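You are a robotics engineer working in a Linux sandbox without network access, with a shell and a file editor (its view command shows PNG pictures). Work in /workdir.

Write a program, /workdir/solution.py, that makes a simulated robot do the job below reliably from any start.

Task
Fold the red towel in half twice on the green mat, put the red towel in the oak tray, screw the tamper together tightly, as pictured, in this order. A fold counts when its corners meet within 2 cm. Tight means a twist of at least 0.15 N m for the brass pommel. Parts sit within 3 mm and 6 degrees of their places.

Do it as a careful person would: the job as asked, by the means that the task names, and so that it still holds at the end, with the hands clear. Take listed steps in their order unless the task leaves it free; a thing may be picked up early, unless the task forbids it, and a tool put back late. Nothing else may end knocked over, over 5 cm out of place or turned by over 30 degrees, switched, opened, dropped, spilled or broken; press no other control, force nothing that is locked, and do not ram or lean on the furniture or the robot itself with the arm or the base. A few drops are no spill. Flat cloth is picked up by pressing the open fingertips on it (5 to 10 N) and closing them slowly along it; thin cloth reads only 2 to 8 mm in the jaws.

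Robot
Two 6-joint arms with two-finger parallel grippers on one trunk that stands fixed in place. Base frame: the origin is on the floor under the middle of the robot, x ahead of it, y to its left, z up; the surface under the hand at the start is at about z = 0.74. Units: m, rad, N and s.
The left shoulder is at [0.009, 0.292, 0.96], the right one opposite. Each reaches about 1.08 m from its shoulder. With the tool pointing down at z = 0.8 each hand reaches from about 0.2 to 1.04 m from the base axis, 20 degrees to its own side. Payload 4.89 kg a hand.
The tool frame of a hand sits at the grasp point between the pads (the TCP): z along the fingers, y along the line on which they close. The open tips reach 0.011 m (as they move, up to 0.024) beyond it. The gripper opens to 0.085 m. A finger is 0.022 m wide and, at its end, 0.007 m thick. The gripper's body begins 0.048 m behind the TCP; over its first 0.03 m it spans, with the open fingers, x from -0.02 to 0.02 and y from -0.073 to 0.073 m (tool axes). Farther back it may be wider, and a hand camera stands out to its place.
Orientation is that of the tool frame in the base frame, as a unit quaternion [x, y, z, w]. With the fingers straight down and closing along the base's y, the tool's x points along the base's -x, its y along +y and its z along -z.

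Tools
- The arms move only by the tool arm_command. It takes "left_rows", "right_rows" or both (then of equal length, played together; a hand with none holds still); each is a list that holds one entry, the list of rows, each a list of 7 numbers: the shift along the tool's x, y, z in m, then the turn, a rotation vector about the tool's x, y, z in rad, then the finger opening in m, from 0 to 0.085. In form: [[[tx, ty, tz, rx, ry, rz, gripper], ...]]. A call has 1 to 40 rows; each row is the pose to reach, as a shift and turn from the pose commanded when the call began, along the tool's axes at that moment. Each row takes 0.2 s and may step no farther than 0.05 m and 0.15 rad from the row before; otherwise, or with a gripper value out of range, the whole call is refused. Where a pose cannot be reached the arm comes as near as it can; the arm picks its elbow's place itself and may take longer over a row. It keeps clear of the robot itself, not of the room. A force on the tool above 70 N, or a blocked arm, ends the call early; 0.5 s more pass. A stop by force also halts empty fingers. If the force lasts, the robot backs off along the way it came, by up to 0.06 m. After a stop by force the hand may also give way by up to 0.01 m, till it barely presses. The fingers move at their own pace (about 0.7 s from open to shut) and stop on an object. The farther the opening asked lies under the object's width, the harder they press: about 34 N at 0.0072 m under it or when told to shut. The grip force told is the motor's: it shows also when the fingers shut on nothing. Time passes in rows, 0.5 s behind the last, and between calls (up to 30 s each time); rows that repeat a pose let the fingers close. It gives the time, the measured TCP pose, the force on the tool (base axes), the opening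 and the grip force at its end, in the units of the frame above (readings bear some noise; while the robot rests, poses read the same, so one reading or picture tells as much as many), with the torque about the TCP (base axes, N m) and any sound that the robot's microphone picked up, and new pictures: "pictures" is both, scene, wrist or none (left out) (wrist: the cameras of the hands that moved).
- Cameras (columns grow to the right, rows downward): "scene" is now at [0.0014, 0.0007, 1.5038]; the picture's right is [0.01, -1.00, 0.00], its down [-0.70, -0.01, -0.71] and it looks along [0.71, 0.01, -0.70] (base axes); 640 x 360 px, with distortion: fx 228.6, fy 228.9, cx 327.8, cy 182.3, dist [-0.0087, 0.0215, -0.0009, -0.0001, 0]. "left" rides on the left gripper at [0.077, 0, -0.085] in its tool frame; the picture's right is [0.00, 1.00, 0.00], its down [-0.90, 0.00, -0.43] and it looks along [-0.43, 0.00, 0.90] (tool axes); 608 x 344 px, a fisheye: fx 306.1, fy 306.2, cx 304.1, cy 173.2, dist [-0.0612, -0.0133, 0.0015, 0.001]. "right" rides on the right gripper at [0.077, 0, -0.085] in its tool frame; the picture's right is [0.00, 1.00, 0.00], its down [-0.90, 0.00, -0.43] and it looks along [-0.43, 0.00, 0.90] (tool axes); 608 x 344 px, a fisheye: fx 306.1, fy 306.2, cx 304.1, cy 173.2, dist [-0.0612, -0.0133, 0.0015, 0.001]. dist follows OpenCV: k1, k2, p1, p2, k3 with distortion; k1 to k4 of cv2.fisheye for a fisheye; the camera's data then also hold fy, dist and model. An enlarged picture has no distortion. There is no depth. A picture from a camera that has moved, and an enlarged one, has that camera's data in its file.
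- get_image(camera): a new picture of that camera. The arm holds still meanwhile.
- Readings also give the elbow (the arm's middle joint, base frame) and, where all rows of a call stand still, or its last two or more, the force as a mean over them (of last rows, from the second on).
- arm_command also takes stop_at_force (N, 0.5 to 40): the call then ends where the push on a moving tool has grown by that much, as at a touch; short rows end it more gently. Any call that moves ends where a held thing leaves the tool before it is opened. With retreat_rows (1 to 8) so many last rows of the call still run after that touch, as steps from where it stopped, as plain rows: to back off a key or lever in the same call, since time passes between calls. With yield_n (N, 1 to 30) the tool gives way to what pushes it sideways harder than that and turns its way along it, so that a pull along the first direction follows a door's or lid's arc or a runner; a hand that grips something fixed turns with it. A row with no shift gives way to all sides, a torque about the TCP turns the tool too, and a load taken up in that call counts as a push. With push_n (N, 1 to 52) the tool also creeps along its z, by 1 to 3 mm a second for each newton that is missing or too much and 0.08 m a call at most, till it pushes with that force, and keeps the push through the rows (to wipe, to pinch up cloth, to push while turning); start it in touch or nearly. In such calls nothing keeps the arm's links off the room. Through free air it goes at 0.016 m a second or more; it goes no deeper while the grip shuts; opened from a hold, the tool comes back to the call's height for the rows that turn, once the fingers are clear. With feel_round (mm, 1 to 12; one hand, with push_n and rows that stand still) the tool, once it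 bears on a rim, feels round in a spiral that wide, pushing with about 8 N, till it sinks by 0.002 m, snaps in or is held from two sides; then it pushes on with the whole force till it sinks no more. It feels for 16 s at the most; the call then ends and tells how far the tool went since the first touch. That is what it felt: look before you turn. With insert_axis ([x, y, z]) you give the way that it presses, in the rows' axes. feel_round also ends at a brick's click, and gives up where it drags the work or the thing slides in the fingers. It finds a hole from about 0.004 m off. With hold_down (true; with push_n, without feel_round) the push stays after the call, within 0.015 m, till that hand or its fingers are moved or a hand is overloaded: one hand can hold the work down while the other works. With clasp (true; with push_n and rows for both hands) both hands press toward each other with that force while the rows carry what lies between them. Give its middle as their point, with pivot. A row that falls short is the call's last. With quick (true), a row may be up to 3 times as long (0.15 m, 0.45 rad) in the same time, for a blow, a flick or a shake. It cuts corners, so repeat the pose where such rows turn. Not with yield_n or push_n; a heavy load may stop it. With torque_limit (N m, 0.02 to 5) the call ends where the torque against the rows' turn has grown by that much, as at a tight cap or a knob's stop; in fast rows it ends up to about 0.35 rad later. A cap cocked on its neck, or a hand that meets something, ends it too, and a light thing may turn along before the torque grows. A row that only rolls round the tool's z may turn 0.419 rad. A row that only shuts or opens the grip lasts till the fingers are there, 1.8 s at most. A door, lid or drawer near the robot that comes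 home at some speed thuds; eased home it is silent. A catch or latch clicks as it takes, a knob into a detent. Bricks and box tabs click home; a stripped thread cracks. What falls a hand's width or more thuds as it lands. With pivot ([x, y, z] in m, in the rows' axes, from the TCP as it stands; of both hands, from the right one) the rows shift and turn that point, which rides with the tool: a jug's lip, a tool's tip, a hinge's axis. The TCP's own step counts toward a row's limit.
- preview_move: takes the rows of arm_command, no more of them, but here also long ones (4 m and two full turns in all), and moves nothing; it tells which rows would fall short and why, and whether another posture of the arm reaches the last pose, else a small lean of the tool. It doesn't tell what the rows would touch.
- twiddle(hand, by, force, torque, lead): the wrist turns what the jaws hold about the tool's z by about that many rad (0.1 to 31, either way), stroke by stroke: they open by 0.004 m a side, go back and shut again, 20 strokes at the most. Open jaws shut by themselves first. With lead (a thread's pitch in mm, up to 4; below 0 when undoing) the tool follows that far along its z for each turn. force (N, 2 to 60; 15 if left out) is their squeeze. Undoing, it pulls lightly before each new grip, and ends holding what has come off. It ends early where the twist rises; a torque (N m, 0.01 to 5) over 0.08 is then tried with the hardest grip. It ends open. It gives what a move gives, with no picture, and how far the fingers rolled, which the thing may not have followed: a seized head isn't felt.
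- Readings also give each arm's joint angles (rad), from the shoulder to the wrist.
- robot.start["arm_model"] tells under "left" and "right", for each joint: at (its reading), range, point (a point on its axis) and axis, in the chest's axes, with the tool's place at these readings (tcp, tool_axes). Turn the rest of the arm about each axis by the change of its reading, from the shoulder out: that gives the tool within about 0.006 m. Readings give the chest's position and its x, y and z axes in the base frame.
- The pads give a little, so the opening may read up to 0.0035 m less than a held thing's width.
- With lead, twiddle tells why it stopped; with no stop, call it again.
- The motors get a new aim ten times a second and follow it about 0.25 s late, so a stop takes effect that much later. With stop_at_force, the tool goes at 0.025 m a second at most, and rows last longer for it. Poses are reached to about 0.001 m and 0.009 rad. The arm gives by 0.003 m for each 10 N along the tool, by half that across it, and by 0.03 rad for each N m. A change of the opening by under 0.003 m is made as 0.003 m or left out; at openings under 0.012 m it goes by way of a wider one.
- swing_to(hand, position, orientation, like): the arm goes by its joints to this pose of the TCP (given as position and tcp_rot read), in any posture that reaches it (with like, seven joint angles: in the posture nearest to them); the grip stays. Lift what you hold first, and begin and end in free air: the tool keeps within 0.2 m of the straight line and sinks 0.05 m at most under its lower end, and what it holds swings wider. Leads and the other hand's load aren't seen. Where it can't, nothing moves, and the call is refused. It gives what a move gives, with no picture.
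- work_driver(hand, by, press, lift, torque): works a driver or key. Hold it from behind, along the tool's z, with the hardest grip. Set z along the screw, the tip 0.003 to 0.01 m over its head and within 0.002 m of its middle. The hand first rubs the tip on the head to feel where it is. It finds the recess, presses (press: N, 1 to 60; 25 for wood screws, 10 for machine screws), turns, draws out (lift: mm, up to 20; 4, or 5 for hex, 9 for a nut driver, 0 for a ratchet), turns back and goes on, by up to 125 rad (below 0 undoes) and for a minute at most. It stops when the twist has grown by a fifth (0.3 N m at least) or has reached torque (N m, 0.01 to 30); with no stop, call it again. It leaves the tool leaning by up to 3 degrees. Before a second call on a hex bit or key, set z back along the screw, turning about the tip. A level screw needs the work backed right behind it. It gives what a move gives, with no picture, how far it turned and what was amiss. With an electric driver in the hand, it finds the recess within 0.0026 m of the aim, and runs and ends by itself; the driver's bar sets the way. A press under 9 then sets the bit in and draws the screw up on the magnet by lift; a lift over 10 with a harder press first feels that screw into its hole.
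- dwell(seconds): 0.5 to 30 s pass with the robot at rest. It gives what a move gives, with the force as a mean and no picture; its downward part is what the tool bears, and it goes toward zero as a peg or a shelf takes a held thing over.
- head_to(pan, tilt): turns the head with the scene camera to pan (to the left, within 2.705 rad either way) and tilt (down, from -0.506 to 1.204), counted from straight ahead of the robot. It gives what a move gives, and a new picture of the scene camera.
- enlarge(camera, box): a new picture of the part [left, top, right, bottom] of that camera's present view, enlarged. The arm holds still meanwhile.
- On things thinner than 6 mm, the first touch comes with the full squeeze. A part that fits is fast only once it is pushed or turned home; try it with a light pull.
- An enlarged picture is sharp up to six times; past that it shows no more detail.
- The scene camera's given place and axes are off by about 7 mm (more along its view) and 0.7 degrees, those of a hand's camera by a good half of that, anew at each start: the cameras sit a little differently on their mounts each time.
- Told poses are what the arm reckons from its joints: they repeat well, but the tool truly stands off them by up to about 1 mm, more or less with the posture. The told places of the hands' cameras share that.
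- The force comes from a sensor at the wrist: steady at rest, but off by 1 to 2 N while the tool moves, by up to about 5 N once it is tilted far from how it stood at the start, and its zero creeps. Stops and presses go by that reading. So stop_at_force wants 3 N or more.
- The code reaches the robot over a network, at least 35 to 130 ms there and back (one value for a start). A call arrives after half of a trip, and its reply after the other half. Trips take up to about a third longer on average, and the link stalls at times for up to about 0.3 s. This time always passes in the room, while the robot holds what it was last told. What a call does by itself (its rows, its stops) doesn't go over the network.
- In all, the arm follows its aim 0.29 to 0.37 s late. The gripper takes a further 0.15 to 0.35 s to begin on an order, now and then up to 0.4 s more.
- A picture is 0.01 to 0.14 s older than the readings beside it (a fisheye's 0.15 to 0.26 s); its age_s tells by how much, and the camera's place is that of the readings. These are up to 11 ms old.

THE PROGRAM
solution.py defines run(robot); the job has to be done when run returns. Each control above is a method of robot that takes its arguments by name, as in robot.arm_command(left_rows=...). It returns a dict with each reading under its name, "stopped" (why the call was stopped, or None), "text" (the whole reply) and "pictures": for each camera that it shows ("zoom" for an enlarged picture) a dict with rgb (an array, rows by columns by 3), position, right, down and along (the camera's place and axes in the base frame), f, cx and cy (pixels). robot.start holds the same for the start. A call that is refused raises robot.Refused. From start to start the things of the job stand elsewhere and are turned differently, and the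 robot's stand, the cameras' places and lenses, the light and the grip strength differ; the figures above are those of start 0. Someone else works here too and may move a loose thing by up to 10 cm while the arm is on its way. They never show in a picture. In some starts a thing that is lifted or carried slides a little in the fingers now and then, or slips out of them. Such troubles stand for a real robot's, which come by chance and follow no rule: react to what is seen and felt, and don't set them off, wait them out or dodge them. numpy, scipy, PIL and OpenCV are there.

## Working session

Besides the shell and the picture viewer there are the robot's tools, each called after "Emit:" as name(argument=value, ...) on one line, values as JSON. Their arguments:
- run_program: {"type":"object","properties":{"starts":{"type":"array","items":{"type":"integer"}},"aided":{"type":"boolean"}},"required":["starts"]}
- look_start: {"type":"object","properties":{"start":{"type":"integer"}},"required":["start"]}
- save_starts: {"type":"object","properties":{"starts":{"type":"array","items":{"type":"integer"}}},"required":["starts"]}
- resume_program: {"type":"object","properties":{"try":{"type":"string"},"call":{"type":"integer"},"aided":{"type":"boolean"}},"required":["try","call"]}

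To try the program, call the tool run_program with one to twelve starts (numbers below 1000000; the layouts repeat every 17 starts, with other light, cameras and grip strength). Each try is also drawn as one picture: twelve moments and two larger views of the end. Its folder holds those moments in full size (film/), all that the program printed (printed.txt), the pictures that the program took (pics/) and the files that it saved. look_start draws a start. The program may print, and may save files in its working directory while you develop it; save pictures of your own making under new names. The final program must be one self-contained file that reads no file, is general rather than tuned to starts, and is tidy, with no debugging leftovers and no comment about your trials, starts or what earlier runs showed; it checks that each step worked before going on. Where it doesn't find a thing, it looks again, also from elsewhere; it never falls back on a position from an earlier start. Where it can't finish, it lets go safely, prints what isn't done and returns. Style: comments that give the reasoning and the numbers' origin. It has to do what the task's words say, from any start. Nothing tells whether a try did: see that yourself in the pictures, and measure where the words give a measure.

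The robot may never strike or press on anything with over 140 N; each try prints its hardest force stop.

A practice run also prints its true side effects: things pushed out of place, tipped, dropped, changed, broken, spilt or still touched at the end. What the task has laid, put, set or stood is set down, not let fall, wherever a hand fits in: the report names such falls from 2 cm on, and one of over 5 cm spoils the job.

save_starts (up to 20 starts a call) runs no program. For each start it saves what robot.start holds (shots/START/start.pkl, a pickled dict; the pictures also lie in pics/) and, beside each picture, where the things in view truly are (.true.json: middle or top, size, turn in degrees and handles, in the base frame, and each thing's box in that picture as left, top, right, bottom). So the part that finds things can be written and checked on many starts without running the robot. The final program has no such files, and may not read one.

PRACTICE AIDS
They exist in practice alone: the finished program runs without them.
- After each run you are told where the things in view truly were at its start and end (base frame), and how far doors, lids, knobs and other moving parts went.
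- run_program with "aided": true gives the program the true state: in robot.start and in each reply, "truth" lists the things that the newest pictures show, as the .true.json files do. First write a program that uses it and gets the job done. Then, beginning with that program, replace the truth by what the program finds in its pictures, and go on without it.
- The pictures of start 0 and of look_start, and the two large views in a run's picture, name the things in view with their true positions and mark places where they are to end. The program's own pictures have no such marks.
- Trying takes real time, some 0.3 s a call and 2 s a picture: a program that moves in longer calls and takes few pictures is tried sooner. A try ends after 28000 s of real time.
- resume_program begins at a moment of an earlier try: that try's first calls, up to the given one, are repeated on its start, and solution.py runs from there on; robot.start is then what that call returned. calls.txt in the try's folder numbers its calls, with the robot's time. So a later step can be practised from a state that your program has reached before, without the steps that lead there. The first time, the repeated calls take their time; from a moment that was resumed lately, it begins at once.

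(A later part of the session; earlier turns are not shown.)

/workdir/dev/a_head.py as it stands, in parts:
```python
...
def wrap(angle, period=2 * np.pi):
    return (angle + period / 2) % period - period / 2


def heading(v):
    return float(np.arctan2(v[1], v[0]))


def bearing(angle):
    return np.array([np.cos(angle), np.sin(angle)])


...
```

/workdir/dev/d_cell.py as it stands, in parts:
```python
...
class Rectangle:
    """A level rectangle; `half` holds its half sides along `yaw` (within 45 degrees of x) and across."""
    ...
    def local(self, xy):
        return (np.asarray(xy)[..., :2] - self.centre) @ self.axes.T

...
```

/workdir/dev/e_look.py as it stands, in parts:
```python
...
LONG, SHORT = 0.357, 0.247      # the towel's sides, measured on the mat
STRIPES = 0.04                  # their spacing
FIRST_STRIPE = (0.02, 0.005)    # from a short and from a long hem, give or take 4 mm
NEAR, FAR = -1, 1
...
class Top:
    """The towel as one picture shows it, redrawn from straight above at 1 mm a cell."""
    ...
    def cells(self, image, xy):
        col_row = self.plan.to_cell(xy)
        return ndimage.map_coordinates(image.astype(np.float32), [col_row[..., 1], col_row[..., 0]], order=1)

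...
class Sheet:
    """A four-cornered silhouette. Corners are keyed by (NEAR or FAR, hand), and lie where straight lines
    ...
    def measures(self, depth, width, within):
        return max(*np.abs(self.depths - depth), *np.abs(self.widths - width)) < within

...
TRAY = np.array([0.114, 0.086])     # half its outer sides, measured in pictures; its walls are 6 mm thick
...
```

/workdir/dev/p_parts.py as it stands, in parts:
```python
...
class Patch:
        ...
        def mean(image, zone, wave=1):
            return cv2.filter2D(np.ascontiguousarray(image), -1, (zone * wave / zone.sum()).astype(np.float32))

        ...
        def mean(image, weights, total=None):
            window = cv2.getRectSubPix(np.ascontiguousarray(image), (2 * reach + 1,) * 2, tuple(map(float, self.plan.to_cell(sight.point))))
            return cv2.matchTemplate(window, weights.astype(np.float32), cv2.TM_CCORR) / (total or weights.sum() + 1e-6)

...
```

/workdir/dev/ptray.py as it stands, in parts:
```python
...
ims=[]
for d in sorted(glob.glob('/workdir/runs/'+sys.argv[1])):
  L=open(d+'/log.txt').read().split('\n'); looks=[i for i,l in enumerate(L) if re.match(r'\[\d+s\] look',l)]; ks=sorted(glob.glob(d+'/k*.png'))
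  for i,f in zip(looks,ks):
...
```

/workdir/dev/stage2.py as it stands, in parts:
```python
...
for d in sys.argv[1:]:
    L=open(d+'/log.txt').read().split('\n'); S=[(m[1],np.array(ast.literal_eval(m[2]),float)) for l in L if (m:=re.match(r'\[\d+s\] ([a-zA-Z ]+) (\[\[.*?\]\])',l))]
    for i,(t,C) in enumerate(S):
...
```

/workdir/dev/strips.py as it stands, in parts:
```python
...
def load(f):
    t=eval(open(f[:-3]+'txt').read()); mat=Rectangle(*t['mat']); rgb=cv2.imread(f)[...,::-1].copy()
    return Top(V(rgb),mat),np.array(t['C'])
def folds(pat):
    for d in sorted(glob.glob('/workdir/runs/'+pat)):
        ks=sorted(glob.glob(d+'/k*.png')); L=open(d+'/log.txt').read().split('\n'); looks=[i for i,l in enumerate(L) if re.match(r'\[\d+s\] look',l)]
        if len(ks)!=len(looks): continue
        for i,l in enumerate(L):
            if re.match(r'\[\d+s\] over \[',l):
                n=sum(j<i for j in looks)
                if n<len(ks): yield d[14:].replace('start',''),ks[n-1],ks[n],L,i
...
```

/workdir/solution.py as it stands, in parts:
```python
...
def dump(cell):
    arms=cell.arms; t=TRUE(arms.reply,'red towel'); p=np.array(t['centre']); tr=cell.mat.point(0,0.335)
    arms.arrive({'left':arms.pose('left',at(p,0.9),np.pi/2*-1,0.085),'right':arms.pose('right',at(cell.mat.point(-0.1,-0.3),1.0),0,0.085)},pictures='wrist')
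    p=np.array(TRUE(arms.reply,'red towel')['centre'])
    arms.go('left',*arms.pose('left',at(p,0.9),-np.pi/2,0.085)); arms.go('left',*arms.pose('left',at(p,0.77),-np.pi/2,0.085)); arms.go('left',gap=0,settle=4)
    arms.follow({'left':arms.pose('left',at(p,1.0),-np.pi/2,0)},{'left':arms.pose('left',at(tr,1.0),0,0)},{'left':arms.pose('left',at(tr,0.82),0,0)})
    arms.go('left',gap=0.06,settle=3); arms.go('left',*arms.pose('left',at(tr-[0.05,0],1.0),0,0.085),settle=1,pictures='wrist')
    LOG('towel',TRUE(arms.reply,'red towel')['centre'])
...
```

```bash
cd /workdir; cat > dev/reg6.py <<'E'
exec(open('/workdir/dev/strips.py').read().split("if __name__")[0])
def md(C): return max(np.linalg.norm((a-b)[:2]) for a,b in itertools.combinations(C,2))
def topvec(self):
    inward = np.array([[1], [-1]]) * self.box.axes
    patch = np.stack(np.meshgrid(*[np.arange(0.02, 0.1, 0.001)] * 2), -1).reshape(-1, 2) @ inward
    cream, normals, offsets = self.top.cells(self.top.cream, self.corners[NEAR, "left"] + patch), [], []
    for way, first in zip(inward, FIRST_STRIPE):
        fan = bearing(heading(way) + np.arange(-0.3, 0.3, 0.01)).T
        waves = np.exp(2j * np.pi * fan @ patch.T / STRIPES) @ (cream - cream.mean())
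        best = np.abs(waves).argmax(); normals.append(fan[best]); offsets.append(wrap(np.angle(waves[best]) / (2 * np.pi) * STRIPES - first, STRIPES))
    return np.linalg.solve(normals, offsets), [wrap(heading(n)-heading(w)) for n,w in zip(normals,inward)]
D=[]
for pat in ('067_*','069_*','074_*','080_*','081_*','086_*'):
  for name,k1,k2,L,i in folds(pat):
    top,C1=load(k1); s=Sheet(top); t2,C2=load(k2); p=Sheet(t2)
    if not s.measures(LONG/2,SHORT,0.015) or not p.measures(LONG/2,SHORT/2,0.015): continue
    ax=s.box.axes; order=np.argsort(-C1[:,1]); Lft,Rgt=order[:2],order[2:]
    P=(C2[:,:2]@ax.T)*1000; E=P[Rgt].mean(0)-P[Lft].mean(0)
    # the top corner is the one on the same short hem as ... take by the hem: the lower layer at the right
    t,ang=topvec(p); t=t@ax.T*1000; c=(p.corners[NEAR,'left']-s.corners[NEAR,'left'])@ax.T*1000; f=(p.corners[FAR,'left']-s.corners[FAR,'left'])@ax.T*1000
    end=[m for l in L[i:] if (m:=re.match(r'\[\d+s\] END (\[\[.*?\]\])',l)) or l.startswith('MISHAP')][:1]
    fin=md(np.array(ast.literal_eval(end[0][1]))) if end and end[0] else np.nan
    D.append(dict(name=name,Ex=E[0],Ey=E[1],tx=t[0],ty=t[1],cx=c[0],cy=c[1],fx=f[0],fy=f[1],a0=ang[0]*100,a1=ang[1]*100,dd=(p.depths[0]-p.depths[1])*1000,dw=(p.widths[0]-p.widths[1])*1000,w=p.widths[0]*1000-124,d=p.depths[0]*1000-180,b=p.blunt[NEAR,'left']*1000,md=md(C2)*1000,fin=fin))
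import pickle; pickle.dump(D,open('/tmp/D6.pkl','wb'))
A={k:np.array([d[k] for d in D]) for k in D[0]}
pre='tx ty cx cy fx fy a0 a1 dd dw w d b'.split()
def loo(fs,t):
    X=np.column_stack([A[f] for f in fs]+[np.ones(len(A[t]))]); y=A[t]; H=X@np.linalg.pinv(X)
    return np.sqrt(np.mean(((y-H@y)/(1-np.diag(H)+1e-9))**2)).round(2),np.linalg.lstsq(X,y,rcond=None)[0].round(2)
for t in ('Ey','Ex'):
    print(t,len(D),*loo([],t))
    for n in (1,2,3):
        for b in sorted(itertools.combinations(pre,n),key=lambda fs:loo(fs,t)[0])[:3]: print('   ',b,*loo(b,t))
for d in sorted(D,key=lambda d:d['md']): print(d['name'].ljust(8),*[f"{k}{d[k]:.0f}" for k in 'md fin Ex Ey tx ty cx cy a0 a1 dd dw w d b'.split()])
E
python3 dev/reg6.py
```

```text
Ey 56 7.28 [-1.14]
    ('ty',) 6.7 [ 0.35 -0.58]
    ('fy',) 6.88 [ 0.47 -1.52]
    ('cx',) 6.91 [ 0.52 -1.82]
    ('ty', 'cx') 5.88 [ 0.41  0.64 -1.33]
    ('cx', 'fy') 6.24 [ 0.57  0.51 -2.3 ]
    ('ty', 'cy') 6.51 [0.44 0.51 0.65]
    ('ty', 'cx', 'fy') 5.58 [ 0.33  0.65  0.34 -1.74]
    ('ty', 'cx', 'dw') 5.87 [ 0.38  0.68 -0.23 -1.91]
    ('ty', 'cx', 'a1') 5.95 [ 0.38  0.62 -0.3  -2.24]
Ex 56 5.89 [-1.06]
    ('a1',) 4.95 [-0.82 -3.54]
    ('a0',) 5.08 [-0.67 -2.96]
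    ('d',) 5.62 [-0.53 -0.15]
    ('cx', 'a0') 4.56 [ 0.46 -0.74 -3.74]
    ('cx', 'a1') 4.73 [ 0.33 -0.79 -3.88]
    ('ty', 'a1') 4.91 [ 0.12 -0.77 -3.18]
    ('cx', 'fx', 'a0') 4.39 [ 0.65 -0.52 -0.64 -1.42]
    ('ty', 'cx', 'a0') 4.47 [ 0.12  0.49 -0.65 -3.34]
    ('tx', 'cx', 'fx') 4.5 [ 0.51  0.89 -0.8   1.67]
081_187  md2 fin27 Ex-0 Ey-0 tx-5 ty-4 cx3 cy-0 a0-2 a1-3 dd1 dw-4 w-1 d-2 b3
069_148  md5 fin69 Ex-1 Ey-1 tx-0 ty6 cx0 cy-8 a0-8 a1-3 dd9 dw-5 w-2 d7 b8
081_191  md5 finnan Ex4 Ey0 tx-5 ty-5 cx7 cy0 a00 a11 dd2 dw2 w3 d-2 b5
074_171  md6 fin9 Ex-2 Ey-2 tx7 ty1 cx2 cy1 a0-3 a1-4 dd4 dw-0 w2 d4 b11
067_132  md7 fin11 Ex-0 Ey1 tx-0 ty-5 cx3 cy-3 a0-5 a1-1 dd2 dw-2 w1 d0 b2
080_184  md7 fin9 Ex3 Ey3 tx1 ty8 cx-0 cy-6 a0-7 a1-6 dd4 dw-3 w-2 d3 b8
069_158  md8 fin8 Ex-4 Ey3 tx-3 ty3 cx4 cy-4 a0-5 a1-2 dd2 dw1 w3 d3 b7
067_143  md8 fin21 Ex3 Ey2 tx-4 ty-6 cx5 cy3 a0-1 a1-5 dd2 dw2 w4 d-1 b7
081_192  md9 fin12 Ex-5 Ey-6 tx-3 ty-5 cx-2 cy-1 a01 a11 dd13 dw-5 w-1 d7 b6
074_167  md9 fin6 Ex-3 Ey-1 tx-0 ty-8 cx4 cy2 a0-6 a1-5 dd5 dw-2 w0 d-0 b8
067_147  md9 fin10 Ex-1 Ey2 tx-5 ty-6 cx10 cy0 a0-4 a1-6 dd2 dw2 w4 d-3 b6
080_177  md9 fin9 Ex3 Ey6 tx1 ty-4 cx-3 cy-4 a0-5 a1-7 dd6 dw1 w5 d4 b9
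069_150  md10 finnan Ex-4 Ey-2 tx-6 ty9 cx-1 cy-11 a00 a1-2 dd1 dw-11 w-5 d-0 b4
074_165  md10 fin10 Ex-4 Ey5 tx-2 ty7 cx-1 cy-7 a01 a12 dd8 dw-10 w-6 d5 b8
081_195  md10 fin7 Ex-6 Ey-1 tx1 ty10 cx-6 cy-15 a0-6 a1-8 dd11 dw-0 w-2 d9 b8
074_161  md11 fin12 Ex4 Ey8 tx6 ty2 cx-3 cy-11 a0-5 a1-3 dd7 dw-13 w-5 d2 b7
081_190  md11 fin10 Ex-2 Ey-1 tx-2 ty3 cx2 cy-9 a0-2 a10 dd11 dw-8 w-2 d7 b8
069_153  md11 fin10 Ex5 Ey0 tx7 ty4 cx6 cy0 a0-4 a1-1 dd-1 dw7 w3 d-0 b6
080_175  md12 fin9 Ex-3 Ey-9 tx-7 ty-8 cx-0 cy-0 a04 a12 dd5 dw-1 w-1 d1 b8
080_179  md13 fin12 Ex-4 Ey-7 tx-5 ty-10 cx4 cy-1 a03 a10 dd6 dw-2 w2 d3 b10
074_166  md14 fin9 Ex-2 Ey-5 tx-3 ty-11 cx4 cy-0 a0-4 a1-6 dd1 dw-1 w2 d-2 b10
086_203  md14 fin16 Ex0 Ey2 tx-5 ty11 cx-0 cy-11 a0-7 a1-3 dd1 dw-7 w-6 d-3 b2
086_202  md14 fin10 Ex-6 Ey-6 tx-1 ty-11 cx-0 cy2 a0-2 a1-3 dd5 dw1 w2 d2 b12
069_138  md15 finnan Ex-9 Ey-6 tx-1 ty-5 cx-6 cy-3 a0-7 a1-6 dd11 dw-7 w-2 d4 b3
067_136  md15 fin15 Ex4 Ey5 tx4 ty8 cx5 cy-2 a0-9 a1-12 dd-0 dw-1 w-1 d-4 b8
081_186  md15 fin15 Ex1 Ey8 tx-2 ty10 cx3 cy-6 a0-6 a1-5 dd2 dw-11 w-8 d-0 b8
086_210  md15 finnan Ex-2 Ey-8 tx2 ty-12 cx2 cy-1 a0-2 a1-1 dd11 dw2 w2 d5 b9
069_138  md15 finnan Ex-3 Ey-8 tx7 ty-6 cx0 cy-2 a0-4 a1-3 dd-1 dw-1 w1 d-1 b10
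067_133  md15 fin18 Ex9 Ey7 tx3 ty-3 cx8 cy7 a0-5 a1-8 dd7 dw5 w6 d3 b12
080_176  md15 fin27 Ex-8 Ey-9 tx6 ty-12 cx-9 cy3 a0-1 a1-1 dd18 dw-0 w2 d10 b15
074_169  md16 fin16 Ex5 Ey-5 tx-4 ty-17 cx6 cy-1 a0-5 a1-6 dd4 dw0 w3 d-1 b7
086_204  md16 fin11 Ex-2 Ey8 tx12 ty-0 cx-5 cy0 a0-1 a11 dd20 dw-12 w-5 d12 b11
067_145  md16 fin12 Ex-2 Ey9 tx-5 ty5 cx9 cy-0 a0-1 a1-5 dd1 dw-6 w-1 d1 b6
086_199  md16 fin12 Ex-10 Ey-4 tx-5 ty-12 cx-0 cy-1 a06 a14 dd9 dw-5 w-2 d6 b5
080_173  md16 fin20 Ex-9 Ey-0 tx-9 ty7 cx-4 cy-0 a0-5 a1-1 dd-13 dw-2 w-0 d-11 b2
086_201  md16 finnan Ex5 Ey-3 tx-4 ty20 cx4 cy-1 a0-4 a1-4 dd2 dw5 w7 d0 b10
080_180  md16 fin19 Ex6 Ey8 tx6 ty7 cx-1 cy5 a0-7 a1-10 dd3 dw-3 w-1 d-0 b14
074_163  md17 finnan Ex-14 Ey-5 tx-4 ty-5 cx-1 cy-5 a03 a13 dd13 dw-10 w-5 d8 b3
069_159  md17 fin18 Ex-6 Ey-6 tx-0 ty-5 cx0 cy-5 a00 a1-8 dd-9 dw-11 w-0 d-4 b4
080_178  md18 finnan Ex-9 Ey-9 tx-7 ty-17 cx3 cy1 a02 a13 dd2 dw1 w2 d1 b9
086_198  md18 fin14 Ex-3 Ey-8 tx7 ty-3 cx-4 cy-6 a0-6 a1-2 dd11 dw-9 w-4 d9 b5
086_201  md18 fin21 Ex10 Ey-0 tx1 ty-6 cx5 cy3 a0-3 a1-6 dd5 dw3 w5 d2 b8
069_154  md18 fin12 Ex-1 Ey-9 tx-1 ty-17 cx-1 cy1 a0-4 a1-6 dd4 dw2 w4 d1 b11
067_141  md19 fin22 Ex1 Ey14 tx-4 ty3 cx11 cy5 a00 a11 dd4 dw-9 w1 d5 b6
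086_197  md19 finnan Ex-9 Ey-7 tx-9 ty-17 cx6 cy0 a05 a10 dd4 dw2 w4 d3 b12
080_183  md19 finnan Ex-4 Ey-7 tx-8 ty-19 cx11 cy-3 a00 a1-1 dd-1 dw3 w5 d-3 b8
074_160  md20 fin22 Ex8 Ey10 tx-5 ty3 cx6 cy1 a0-1 a1-4 dd-3 dw4 w5 d-2 b11
069_151  md20 fin25 Ex4 Ey14 tx-6 ty6 cx7 cy-1 a02 a1-2 dd-5 dw2 w4 d-4 b8
086_197  md21 finnan Ex6 Ey-6 tx18 ty-4 cx5 cy-3 a0-16 a1-13 dd1 dw3 w3 d-0 b13
074_164  md22 fin39 Ex1 Ey-0 tx9 ty7 cx-4 cy-3 a0-13 a1-10 dd8 dw-1 w1 d1 b15
086_200  md24 fin25 Ex-5 Ey-6 tx-4 ty-12 cx6 cy-4 a04 a13 dd-1 dw-4 w3 d2 b6
080_182  md24 finnan Ex9 Ey-6 tx-6 ty-3 cx-1 cy-7 a0-2 a1-2 dd3 dw-3 w2 d-2 b6
080_181  md25 finnan Ex-10 Ey-12 tx-10 ty19 cx-2 cy2 a06 a14 dd7 dw-1 w5 d7 b13
086_185  md26 finnan Ex11 Ey17 tx4 ty6 cx0 cy9 a0-9 a1-7 dd-6 dw2 w4 d-4 b16
074_172  md26 fin66 Ex4 Ey-8 tx7 ty16 cx-12 cy-19 a0-11 a1-5 dd5 dw-5 w-8 d2 b10
081_193  md34 finnan Ex-12 Ey-19 tx5 ty-13 cx-12 cy-1 a03 a12 dd16 dw10 w9 d10 b23
```

```bash
cd /workdir; cat > dev/reg7.py <<'E'
exec(open('/workdir/dev/reg6.py').read().split("D=[]")[0])
D=[]
for d in sorted(sum([glob.glob('/workdir/runs/'+p) for p in ('067_*','069_*','074_*','080_*','081_*','086_*')],[])):
    ks=sorted(glob.glob(d+'/k*.png')); L=open(d+'/log.txt').read().split('\n'); looks=[i for i,l in enumerate(L) if re.match(r'\[\d+s\] look',l)]
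    if len(ks)!=len(looks): continue
    for k,i in zip(ks,looks):
        m=re.match(r'\s+tray (\S+) (\[.*?\]) (\S+)',L[i-1])
        if not m or not L[i+1].startswith('  sheet'): continue
        r=max(j for j in range(i) if 'ridges' in L[j]); j=max(j for j in range(r) if L[j].startswith('  sheet'))
        ps=[np.array(ast.literal_eval(x)) for x in re.findall(r'\[.*?\]',L[j])[-4:]]; C0=np.array(ast.literal_eval(re.search(r'\[\[.*?\]\]',L[j-1])[0]))
        ids=[int(np.linalg.norm(C0[:,:2]-p,axis=1).argmin()) for p in ps]
        t=eval(open(k[:-3]+'txt').read()); mat=Rectangle(*t['mat']); rgb=cv2.imread(k)[...,::-1].copy(); tray=Rectangle(ast.literal_eval(m[2]),TRAY,np.radians(float(m[3])))
        try: top=Top(V(rgb),mat,mat.local(tray.centre)[1],tray); p=Sheet(top)
        except Exception as e: print(k,e); continue
        if not p.measures(LONG/2,SHORT/2,0.022): continue
        C=np.array(t['C'])[ids]; ax=p.box.axes; P=(C[:,:2]-p.corners[NEAR,'left'])@ax.T*1000
        tv,ang=topvec(p); tv=tv@ax.T*1000
        D.append(dict(name=d[14:].replace('start',''),k=k,tx=tv[0],ty=tv[1],a0=ang[0]*100,a1=ang[1]*100,dd=(p.depths[0]-p.depths[1])*1000,dw=(p.widths[0]-p.widths[1])*1000,w=p.widths[0]*1000-124,d=p.depths[0]*1000-180,b=p.blunt[NEAR,'left']*1000,md=md(C)*1000,
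            nx=P[1,0],ny=P[1,1],dy=P[1,1]-P[3,1],dx=P[1,0]-P[[0,2,3],0].mean(),P=P,tray=tray,mat=mat))
import pickle; pickle.dump([{k:v for k,v in d.items() if k not in ('tray','mat')}|dict(tray=(d['tray'].centre,d['tray'].yaw)) for d in D],open('/tmp/D7.pkl','wb'))
for d in sorted(D,key=lambda d:d['md']): print(d['name'].ljust(8),*[f"{k}{d[k]:.0f}" for k in 'md tx ty a0 a1 dd dw w d b'.split()],str(d['P'].astype(int).tolist()).replace(' ',''))
E
python3 dev/reg7.py
```

```text
074_167  md5 tx6 ty-14 a0-6 a1-4 dd1 dw-3 w1 d4 b1 [[8,-11],[10,-13],[8,-13],[7,-8]]
074_167  md6 tx6 ty-12 a0-4 a1-4 dd1 dw-5 w-1 d6 b0 [[8,-8],[10,-10],[6,-8],[8,-5]]
081_195  md7 tx6 ty3 a01 a1-2 dd-16 dw-1 w-1 d-3 b2 [[6,-6],[11,-1],[10,-3],[11,-2]]
069_158  md7 tx2 ty-1 a01 a12 dd-6 dw1 w8 d7 b2 [[8,-2],[7,-5],[7,-7],[7,-9]]
081_195  md8 tx5 ty3 a02 a1-2 dd-18 dw-2 w-4 d-5 b2 [[6,-7],[12,-1],[10,-3],[11,-2]]
069_158  md8 tx1 ty-1 a02 a12 dd-7 dw1 w8 d7 b1 [[7,-1],[6,-5],[6,-7],[5,-10]]
067_147  md9 tx-2 ty20 a0-6 a1-3 dd-6 dw14 w15 d-3 b4 [[-2,-15],[-2,-22],[-1,-24],[1,-19]]
080_184  md9 tx6 ty1 a00 a1-1 dd-7 dw3 w6 d0 b2 [[6,-5],[12,-5],[3,-6],[5,-9]]
074_171  md9 tx12 ty1 a01 a1-1 dd-6 dw-1 w-1 d3 b0 [[7,-3],[10,-8],[9,-1],[11,0]]
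080_175  md9 tx2 ty-17 a02 a11 dd-6 dw7 w4 d1 b4 [[8,-14],[7,-16],[8,-9],[8,-7]]
080_175  md9 tx1 ty-16 a02 a10 dd-6 dw6 w4 d2 b3 [[8,-12],[6,-14],[7,-5],[7,-5]]
074_166  md9 tx-1 ty-10 a00 a1-1 dd-22 dw-6 w-0 d-9 b2 [[0,-8],[6,-7],[-2,-5],[4,-1]]
086_202  md9 tx9 ty-6 a04 a13 dd4 dw-25 w-17 d9 b5 [[14,-3],[15,-7],[21,0],[17,0]]
080_177  md9 tx7 ty2 a02 a12 dd4 dw-3 w-4 d5 b4 [[11,4],[12,3],[5,-2],[3,0]]
086_202  md10 tx7 ty-7 a07 a16 dd-1 dw-24 w-17 d8 b3 [[11,-4],[12,-6],[19,0],[16,0]]
067_147  md10 tx-3 ty-10 a0-5 a1-3 dd-2 dw4 w5 d-1 b4 [[-1,-4],[-1,-10],[0,-14],[3,-6]]
069_153  md10 tx2 ty3 a03 a12 dd-10 dw4 w4 d1 b0 [[-1,-2],[5,-2],[0,1],[-1,-8]]
074_165  md10 tx-2 ty-0 a02 a11 dd-10 dw2 w4 d-3 b2 [[3,-3],[6,-4],[0,-9],[-1,-10]]
074_166  md10 tx3 ty-8 a0-1 a1-2 dd-19 dw-8 w-3 d-8 b1 [[1,-8],[9,-6],[0,-6],[5,-1]]
081_190  md10 tx-8 ty5 a0-4 a1-3 dd-16 dw-9 w-4 d-11 b1 [[-7,0],[2,-1],[-5,-2],[-2,1]]
081_190  md10 tx-4 ty5 a0-3 a1-3 dd-7 dw-7 w-4 d-9 b1 [[-4,0],[5,-1],[-3,-2],[0,1]]
067_132  md10 tx2 ty-9 a0-1 a1-2 dd6 dw-1 w3 d10 b1 [[5,-1],[7,-8],[11,-2],[14,-6]]
067_132  md11 tx4 ty-11 a0-1 a1-3 dd11 dw1 w6 d13 b1 [[7,-3],[8,-10],[13,-4],[17,-7]]
069_153  md11 tx4 ty3 a0-1 a1-1 dd-7 dw4 w5 d2 b2 [[0,-3],[8,-3],[0,0],[-1,-8]]
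074_171  md11 tx12 ty2 a01 a1-1 dd-6 dw-4 w-3 d2 b1 [[9,-3],[12,-10],[10,-2],[12,0]]
080_177  md11 tx7 ty1 a03 a14 dd-6 dw-1 w-4 d2 b2 [[11,3],[13,2],[6,-3],[2,0]]
080_184  md11 tx5 ty1 a0-2 a1-2 dd-9 dw2 w7 d-2 b3 [[6,-6],[14,-6],[4,-7],[4,-9]]
074_165  md11 tx-2 ty1 a04 a12 dd-12 dw4 w3 d-5 b2 [[4,-3],[7,-4],[0,-10],[0,-12]]
074_163  md11 tx-7 ty-14 a00 a1-2 dd-9 dw1 w-3 d-9 b10 [[-1,-11],[2,-14],[6,-16],[9,-8]]
086_199  md11 tx2 ty-17 a03 a14 dd-5 dw15 w14 d3 b0 [[11,-7],[8,-15],[12,-10],[10,-4]]
086_204  md11 tx-19 ty-1 a0-4 a1-6 dd12 dw4 w2 d5 b16 [[14,-6],[25,-3],[14,-5],[17,-9]]
086_204  md11 tx-18 ty-1 a0-2 a1-5 dd9 dw4 w1 d9 b12 [[14,-5],[25,-2],[15,-4],[19,-8]]
067_145  md12 tx5 ty-3 a0-4 a1-4 dd6 dw6 w10 d9 b3 [[9,-5],[7,-8],[3,-11],[3,-15]]
074_161  md12 tx10 ty-3 a0-5 a1-7 dd-1 dw3 w3 d-1 b0 [[9,1],[11,0],[4,-3],[3,-8]]
080_176  md12 tx5 ty-14 a0-6 a1-4 dd-11 dw2 w5 d-6 b13 [[5,-14],[9,-17],[13,-6],[11,-14]]
081_192  md12 tx5 ty-19 a0-7 a1-4 dd1 dw9 w6 d0 b4 [[9,-12],[8,-15],[12,-9],[19,-11]]
069_154  md12 tx2 ty-15 a0-3 a1-2 dd3 dw0 w5 d2 b1 [[1,-5],[5,-12],[-1,-3],[5,0]]
074_161  md12 tx11 ty-4 a0-4 a1-6 dd-0 dw3 w3 d-0 b1 [[8,1],[10,0],[4,-4],[4,-9]]
086_199  md12 tx2 ty-18 a05 a15 dd-5 dw12 w13 d4 b0 [[9,-5],[5,-14],[9,-7],[10,-3]]
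080_179  md12 tx11 ty-14 a03 a12 dd26 dw6 w6 d16 b21 [[19,-7],[20,-12],[20,-3],[23,0]]
086_198  md14 tx8 ty-3 a02 a10 dd3 dw0 w-6 d-0 b5 [[4,-1],[18,-4],[12,3],[12,3]]
069_154  md14 tx4 ty-16 a0-3 a1-4 dd8 dw1 w6 d4 b5 [[5,-6],[7,-15],[3,-6],[7,-1]]
080_179  md14 tx0 ty-13 a05 a14 dd6 dw1 w2 d4 b11 [[10,-7],[14,-14],[9,-3],[12,0]]
081_192  md14 tx11 ty19 a0-9 a1-1 dd1 dw8 w7 d-2 b10 [[12,-17],[11,-20],[13,-11],[19,-9]]
081_186  md14 tx12 ty5 a0-2 a1-5 dd-0 dw-2 w0 d-1 b7 [[8,-8],[18,0],[8,-9],[11,-8]]
081_186  md15 tx10 ty5 a0-3 a1-6 dd-4 dw-2 w1 d-1 b7 [[5,-8],[17,0],[6,-9],[9,-7]]
067_145  md15 tx8 ty-3 a0-5 a1-5 dd13 dw5 w10 d10 b12 [[14,-6],[12,-10],[6,-12],[8,-19]]
067_136  md15 tx7 ty3 a01 a1-3 dd5 dw6 w6 d3 b4 [[3,-6],[11,-3],[0,-5],[0,-12]]
086_203  md16 tx3 ty6 a03 a10 dd-10 dw-0 w0 d-4 b1 [[4,-7],[12,1],[3,-1],[0,-8]]
074_169  md16 tx2 ty-15 a02 a12 dd15 dw2 w3 d5 b4 [[7,0],[6,-12],[0,-4],[5,3]]
086_203  md17 tx4 ty7 a0-4 a1-5 dd-11 dw-1 w-1 d-5 b4 [[4,-7],[13,0],[2,-2],[0,-9]]
074_169  md17 tx-1 ty-16 a03 a12 dd1 dw0 w4 d1 b2 [[4,-1],[3,-14],[-2,-6],[3,2]]
067_136  md17 tx7 ty3 a02 a1-3 dd4 dw7 w4 d2 b6 [[5,-7],[13,-4],[2,-6],[0,-15]]
067_133  md18 tx14 ty-9 a0-4 a1-5 dd17 dw14 w12 d16 b17 [[16,-7],[20,-18],[5,-22],[5,-19]]
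081_187  md18 tx-16 ty-7 a0-4 a1-4 dd-26 dw2 w2 d-14 b1 [[-5,-2],[-8,-7],[-7,-1],[-12,-18]]
080_180  md18 tx9 ty4 a0-1 a1-3 dd-13 dw1 w4 d-3 b1 [[4,-8],[15,-1],[3,-13],[1,-12]]
069_159  md18 tx-5 ty19 a08 a1-4 dd10 dw7 w15 d-1 b15 [[7,-28],[5,-23],[6,-20],[19,-14]]
067_143  md18 tx9 ty-7 a0-3 a1-2 dd13 dw0 w1 d12 b9 [[15,-2],[13,-5],[4,-13],[3,-16]]
080_180  md19 tx9 ty5 a0-1 a1-4 dd-15 dw-1 w3 d-3 b1 [[4,-8],[15,-1],[3,-13],[0,-12]]
067_133  md19 tx13 ty-9 a0-6 a1-7 dd14 dw13 w12 d14 b7 [[15,-7],[19,-17],[4,-23],[3,-20]]
086_201  md19 tx8 ty-9 a0-4 a1-5 dd-0 dw-1 w3 d1 b11 [[10,-4],[22,-13],[3,-11],[7,-10]]
080_173  md20 tx5 ty4 a0-6 a1-7 dd-6 dw1 w-1 d-9 b8 [[7,-8],[13,-4],[14,-1],[-5,-5]]
086_198  md21 tx10 ty-6 a0-2 a1-1 dd7 dw-0 w-4 d2 b7 [[7,-6],[26,-14],[17,-2],[13,0]]
080_173  md21 tx7 ty7 a0-11 a1-5 dd-18 dw-5 w-7 d-12 b3 [[6,-9],[15,-7],[12,2],[-5,-2]]
086_201  md21 tx-3 ty-1 a0-5 a1-7 dd-8 dw-13 w-4 d-10 b1 [[5,1],[16,-11],[-2,-2],[0,-3]]
067_143  md21 tx9 ty-7 a01 a11 dd13 dw2 w2 d14 b3 [[15,-2],[15,-4],[4,-15],[2,-19]]
074_160  md22 tx-1 ty0 a0-1 a1-1 dd-12 dw10 w5 d-7 b5 [[1,-3],[7,-4],[-6,-20],[2,-15]]
067_141  md22 tx5 ty-0 a0-2 a1-3 dd14 dw7 w11 d13 b3 [[8,-5],[10,-8],[0,-24],[4,-23]]
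067_141  md22 tx6 ty-1 a0-1 a1-3 dd19 dw7 w11 d15 b7 [[10,-5],[10,-9],[1,-25],[6,-22]]
069_159  md23 tx5 ty18 a09 a11 dd21 dw8 w16 d3 b22 [[14,-32],[6,-27],[13,-22],[27,-17]]
074_160  md24 tx8 ty2 a0-1 a1-4 dd1 dw9 w3 d1 b13 [[10,-8],[18,-6],[0,-21],[10,-16]]
069_151  md25 tx2 ty1 a0-2 a1-3 dd3 dw4 w9 d6 b3 [[11,0],[10,-4],[-1,-22],[2,-18]]
086_200  md25 tx-2 ty-18 a06 a110 dd-8 dw1 w5 d5 b1 [[9,-4],[4,-23],[2,-4],[13,0]]
086_200  md25 tx-6 ty-16 a08 a110 dd-13 dw2 w5 d2 b4 [[5,-2],[0,-21],[0,-3],[10,1]]
069_151  md25 tx2 ty0 a0-2 a1-2 dd4 dw5 w8 d5 b2 [[10,-1],[10,-5],[0,-24],[3,-20]]
080_176  md27 tx-5 ty-14 a02 a11 dd-21 dw5 w8 d-15 b3 [[-3,-12],[0,-15],[3,-2],[2,-29]]
081_187  md27 tx-7 ty-8 a0-5 a1-7 dd2 dw-5 w1 d-4 b2 [[1,-2],[-1,-7],[0,-2],[-3,-29]]
081_193  md31 tx4 ty16 a05 a19 dd2 dw20 w20 d-2 b10 [[4,-28],[10,-26],[23,-3],[12,-13]]
069_138  md33 tx2 ty-4 a04 a1-5 dd9 dw-6 w-1 d-7 b3 [[1,-6],[20,-11],[9,0],[33,0]]
074_164  md35 tx9 ty7 a0-6 a1-9 dd-3 dw1 w2 d-14 b13 [[1,-12],[17,0],[7,-1],[3,-32]]
074_164  md39 tx7 ty8 a0-7 a1-11 dd0 dw-0 w1 d-11 b3 [[-2,-8],[13,3],[5,2],[0,-33]]
069_148  md59 tx6 ty8 a0-5 a1-3 dd2 dw-14 w-4 d-0 b7 [[9,-6],[14,-1],[6,-6],[31,-58]]
074_172  md60 tx-12 ty-1 a0-4 a1-1 dd-8 dw-5 w-1 d-10 b7 [[-2,-19],[3,-11],[1,2],[57,-11]]
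069_150  md65 tx-1 ty15 a0-11 a1-4 dd-5 dw-23 w-15 d-6 b2 [[-1,0],[-2,2],[-1,-1],[17,-59]]
074_172  md66 tx-11 ty0 a0-3 a1-3 dd-6 dw-6 w-3 d-6 b4 [[-5,-12],[-3,-3],[3,4],[60,-12]]
069_148  md69 tx3 ty1 a0-3 a1-3 dd2 dw-1 w7 d-0 b7 [[8,-5],[13,-8],[6,-6],[37,-68]]
```

```bash
cd /workdir; cat >> dev/stage2.py <<'E'
print()
for r,b,t in zip(R,B,T): print(r[0].ljust(8),int(r[3]),'bot',*[str((b[k]-b[k-1])[:2].astype(int).tolist()).replace(' ','') for k in (1,2,3,5)],'z',int(b[0,2]),' top',*[str((t[k]-t[k-1])[:2].astype(int).tolist()).replace(' ','') for k in (1,2,3,4,5,6)],'z',int(t[0,2]),int(t[3,2]), 'E0',(t[0]-b[0])[:2].astype(int).tolist())
E
python3 dev/stage2.py runs/080_* runs/081_* runs/086_* | tail -29; grep -h -A7 "slant" runs/086_start200/log.txt | cut -c1-150
```

```text
080_173  16 bot [0,-1] [4,-1] [-3,-1] [0,0] z 734  top [-1,3] [2,0] [-2,230] [0,2] [-4,1] [-2,-1] z 737 766 E0 [0, -237]
080_175  11 bot [0,0] [3,-1] [0,3] [-2,3] z 747  top [-1,5] [1,0] [0,232] [0,0] [-4,-1] [0,-1] z 739 767 E0 [3, -238]
080_176  15 bot [0,0] [2,0] [0,3] [0,0] z 748  top [2,3] [2,3] [-9,228] [1,-2] [-1,2] [0,0] z 743 760 E0 [-2, -242]
080_177  9 bot [0,-1] [6,-3] [-5,-3] [1,0] z 736  top [1,5] [1,0] [-1,233] [2,2] [-2,1] [0,0] z 736 766 E0 [1, -243]
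080_178  17 bot [0,0] [2,-1] [1,5] [0,0] z 740  top [-3,3] [0,0] [-1,232] [0,1] [-5,-1] [0,-1] z 730 766 E0 [4, -240]
080_179  12 bot [-1,0] [5,-2] [1,4] [0,1] z 740  top [5,0] [1,0] [-3,231] [3,0] [-4,1] [0,0] z 743 761 E0 [0, -238]
080_180  16 bot [0,0] [4,-1] [-4,-5] [0,0] z 740  top [0,3] [2,0] [-1,237] [7,8] [-3,0] [-2,0] z 738 764 E0 [1, -245]
080_181  25 bot [-1,-1] [2,-1] [0,4] [0,3] z 740  top [7,4] [1,0] [-4,218] [1,-4] [-14,11] [0,-1] z 759 760 E0 [0, -236]
080_182  24 bot [0,0] [5,-1] [-9,-8] [0,0] z 741  top [0,2] [0,0] [-4,211] [0,0] [-2,1] [0,-2] z 749 759 E0 [10, -228]
080_183  19 bot [-1,-2] [4,-1] [0,2] [0,0] z 736  top [10,4] [-1,0] [-6,230] [1,-2] [-3,0] [0,0] z 743 759 E0 [-1, -240]
080_184  7 bot [0,-1] [5,-3] [-3,-3] [-2,1] z 734  top [3,3] [0,0] [-5,230] [4,3] [-6,1] [-2,-1] z 736 761 E0 [9, -240]
081_186  15 bot [0,0] [5,-1] [-3,-6] [0,0] z 733  top [5,4] [1,0] [-8,230] [9,6] [-5,1] [-5,0] z 739 764 E0 [3, -241]
081_187  2 bot [0,0] [5,-1] [0,3] [0,1] z 745  top [0,3] [1,0] [-3,238] [5,2] [-2,0] [0,-1] z 740 764 E0 [2, -240]
081_190  11 bot [-1,-3] [6,-2] [0,0] [0,0] z 734  top [5,3] [3,0] [-3,234] [3,4] [-4,0] [-1,0] z 736 763 E0 [0, -248]
081_191  5 bot [0,-1] [3,-2] [0,1] [0,1] z 738  top [3,1] [0,0] [6,237] [3,5] [-4,1] [0,-1] z 738 765 E0 [-2, -244]
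081_192  8 bot [0,0] [7,-1] [0,7] [-1,2] z 746  top [-3,4] [1,0] [-2,236] [8,0] [-7,0] [0,-1] z 733 767 E0 [5, -238]
081_195  10 bot [0,0] [5,-2] [-5,-6] [1,0] z 737  top [1,3] [2,0] [-5,231] [0,0] [-5,0] [-1,0] z 734 764 E0 [2, -244]
086_185  25 bot [-1,-2] [4,-2] [-5,-9] [0,0] z 734  top [8,3] [0,1] [-7,235] [7,8] [-2,0] [-4,0] z 747 760 E0 [7, -244]
086_197  21 bot [0,-1] [3,-1] [0,3] [-1,1] z 743  top [-4,-5] [3,2] [-4,232] [3,-1] [-1,1] [0,0] z 760 757 E0 [13, -232]
086_197  19 bot [0,-1] [3,-1] [0,3] [0,0] z 731  top [1,4] [2,0] [-3,237] [3,-3] [-7,-2] [0,-1] z 741 762 E0 [0, -243]
086_198  17 bot [0,0] [4,-1] [0,4] [0,0] z 737  top [1,4] [0,0] [1,231] [4,0] [-9,0] [-1,0] z 734 770 E0 [4, -241]
086_199  15 bot [0,0] [4,-1] [0,2] [0,0] z 738  top [-4,4] [1,0] [-1,238] [1,0] [-4,-1] [0,-2] z 732 766 E0 [2, -241]
086_200  23 bot [0,0] [5,-2] [-2,5] [0,0] z 744  top [0,2] [1,0] [0,242] [7,1] [-6,0] [-3,-4] z 738 769 E0 [0, -245]
086_201  16 bot [0,0] [3,-1] [-1,3] [-2,2] z 743  top [0,4] [0,0] [0,240] [2,-2] [-3,0] [0,0] z 737 762 E0 [6, -240]
086_201  18 bot [0,0] [5,-1] [0,3] [-2,3] z 745  top [3,1] [1,0] [-1,236] [3,0] [-2,0] [0,-1] z 743 760 E0 [8, -233]
086_202  14 bot [0,0] [4,-1] [0,3] [0,0] z 733  top [0,4] [0,0] [-2,224] [7,2] [-6,1] [0,0] z 736 765 E0 [-1, -237]
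086_203  14 bot [0,0] [2,-2] [-3,-3] [0,0] z 733  top [-6,1] [3,0] [-3,236] [10,-1] [-10,0] [-6,-1] z 729 768 E0 [12, -238]
086_204  15 bot [0,0] [7,-3] [-6,-3] [0,0] z 741  top [1,3] [3,1] [-8,227] [11,8] [-4,1] [-4,-1] z 738 760 E0 [-1, -239]
086_210  15 bot [0,0] [2,0] [1,2] [-1,2] z 742  top [1,4] [0,0] [0,227] [2,0] [-6,1] [0,0] z 742 764 E0 [2, -235]
  slant 0.006 dd 0.003 endoff 0.004 short 0.004
  pitch 0.45
[351s] clamped [[549,35,749],[567,44,739],[561,-199,753],[554,-208,756]] 0.52 [243,243,22,12,234,253] w 85.2 2.4 
  far -3.126 0.0
[364s] pinched [[558,31,753],[569,43,741],[561,-199,754],[557,-208,761]] 0.49 [239,242,20,12,230,252] w 10.8 2.4 
  twist 0.1
  free True
[371s] over [[554,39,751],[569,45,741],[563,36,768],[555,42,770]] 0.24 [19,29,19,10,19,32] w 7.2 2.4 
```

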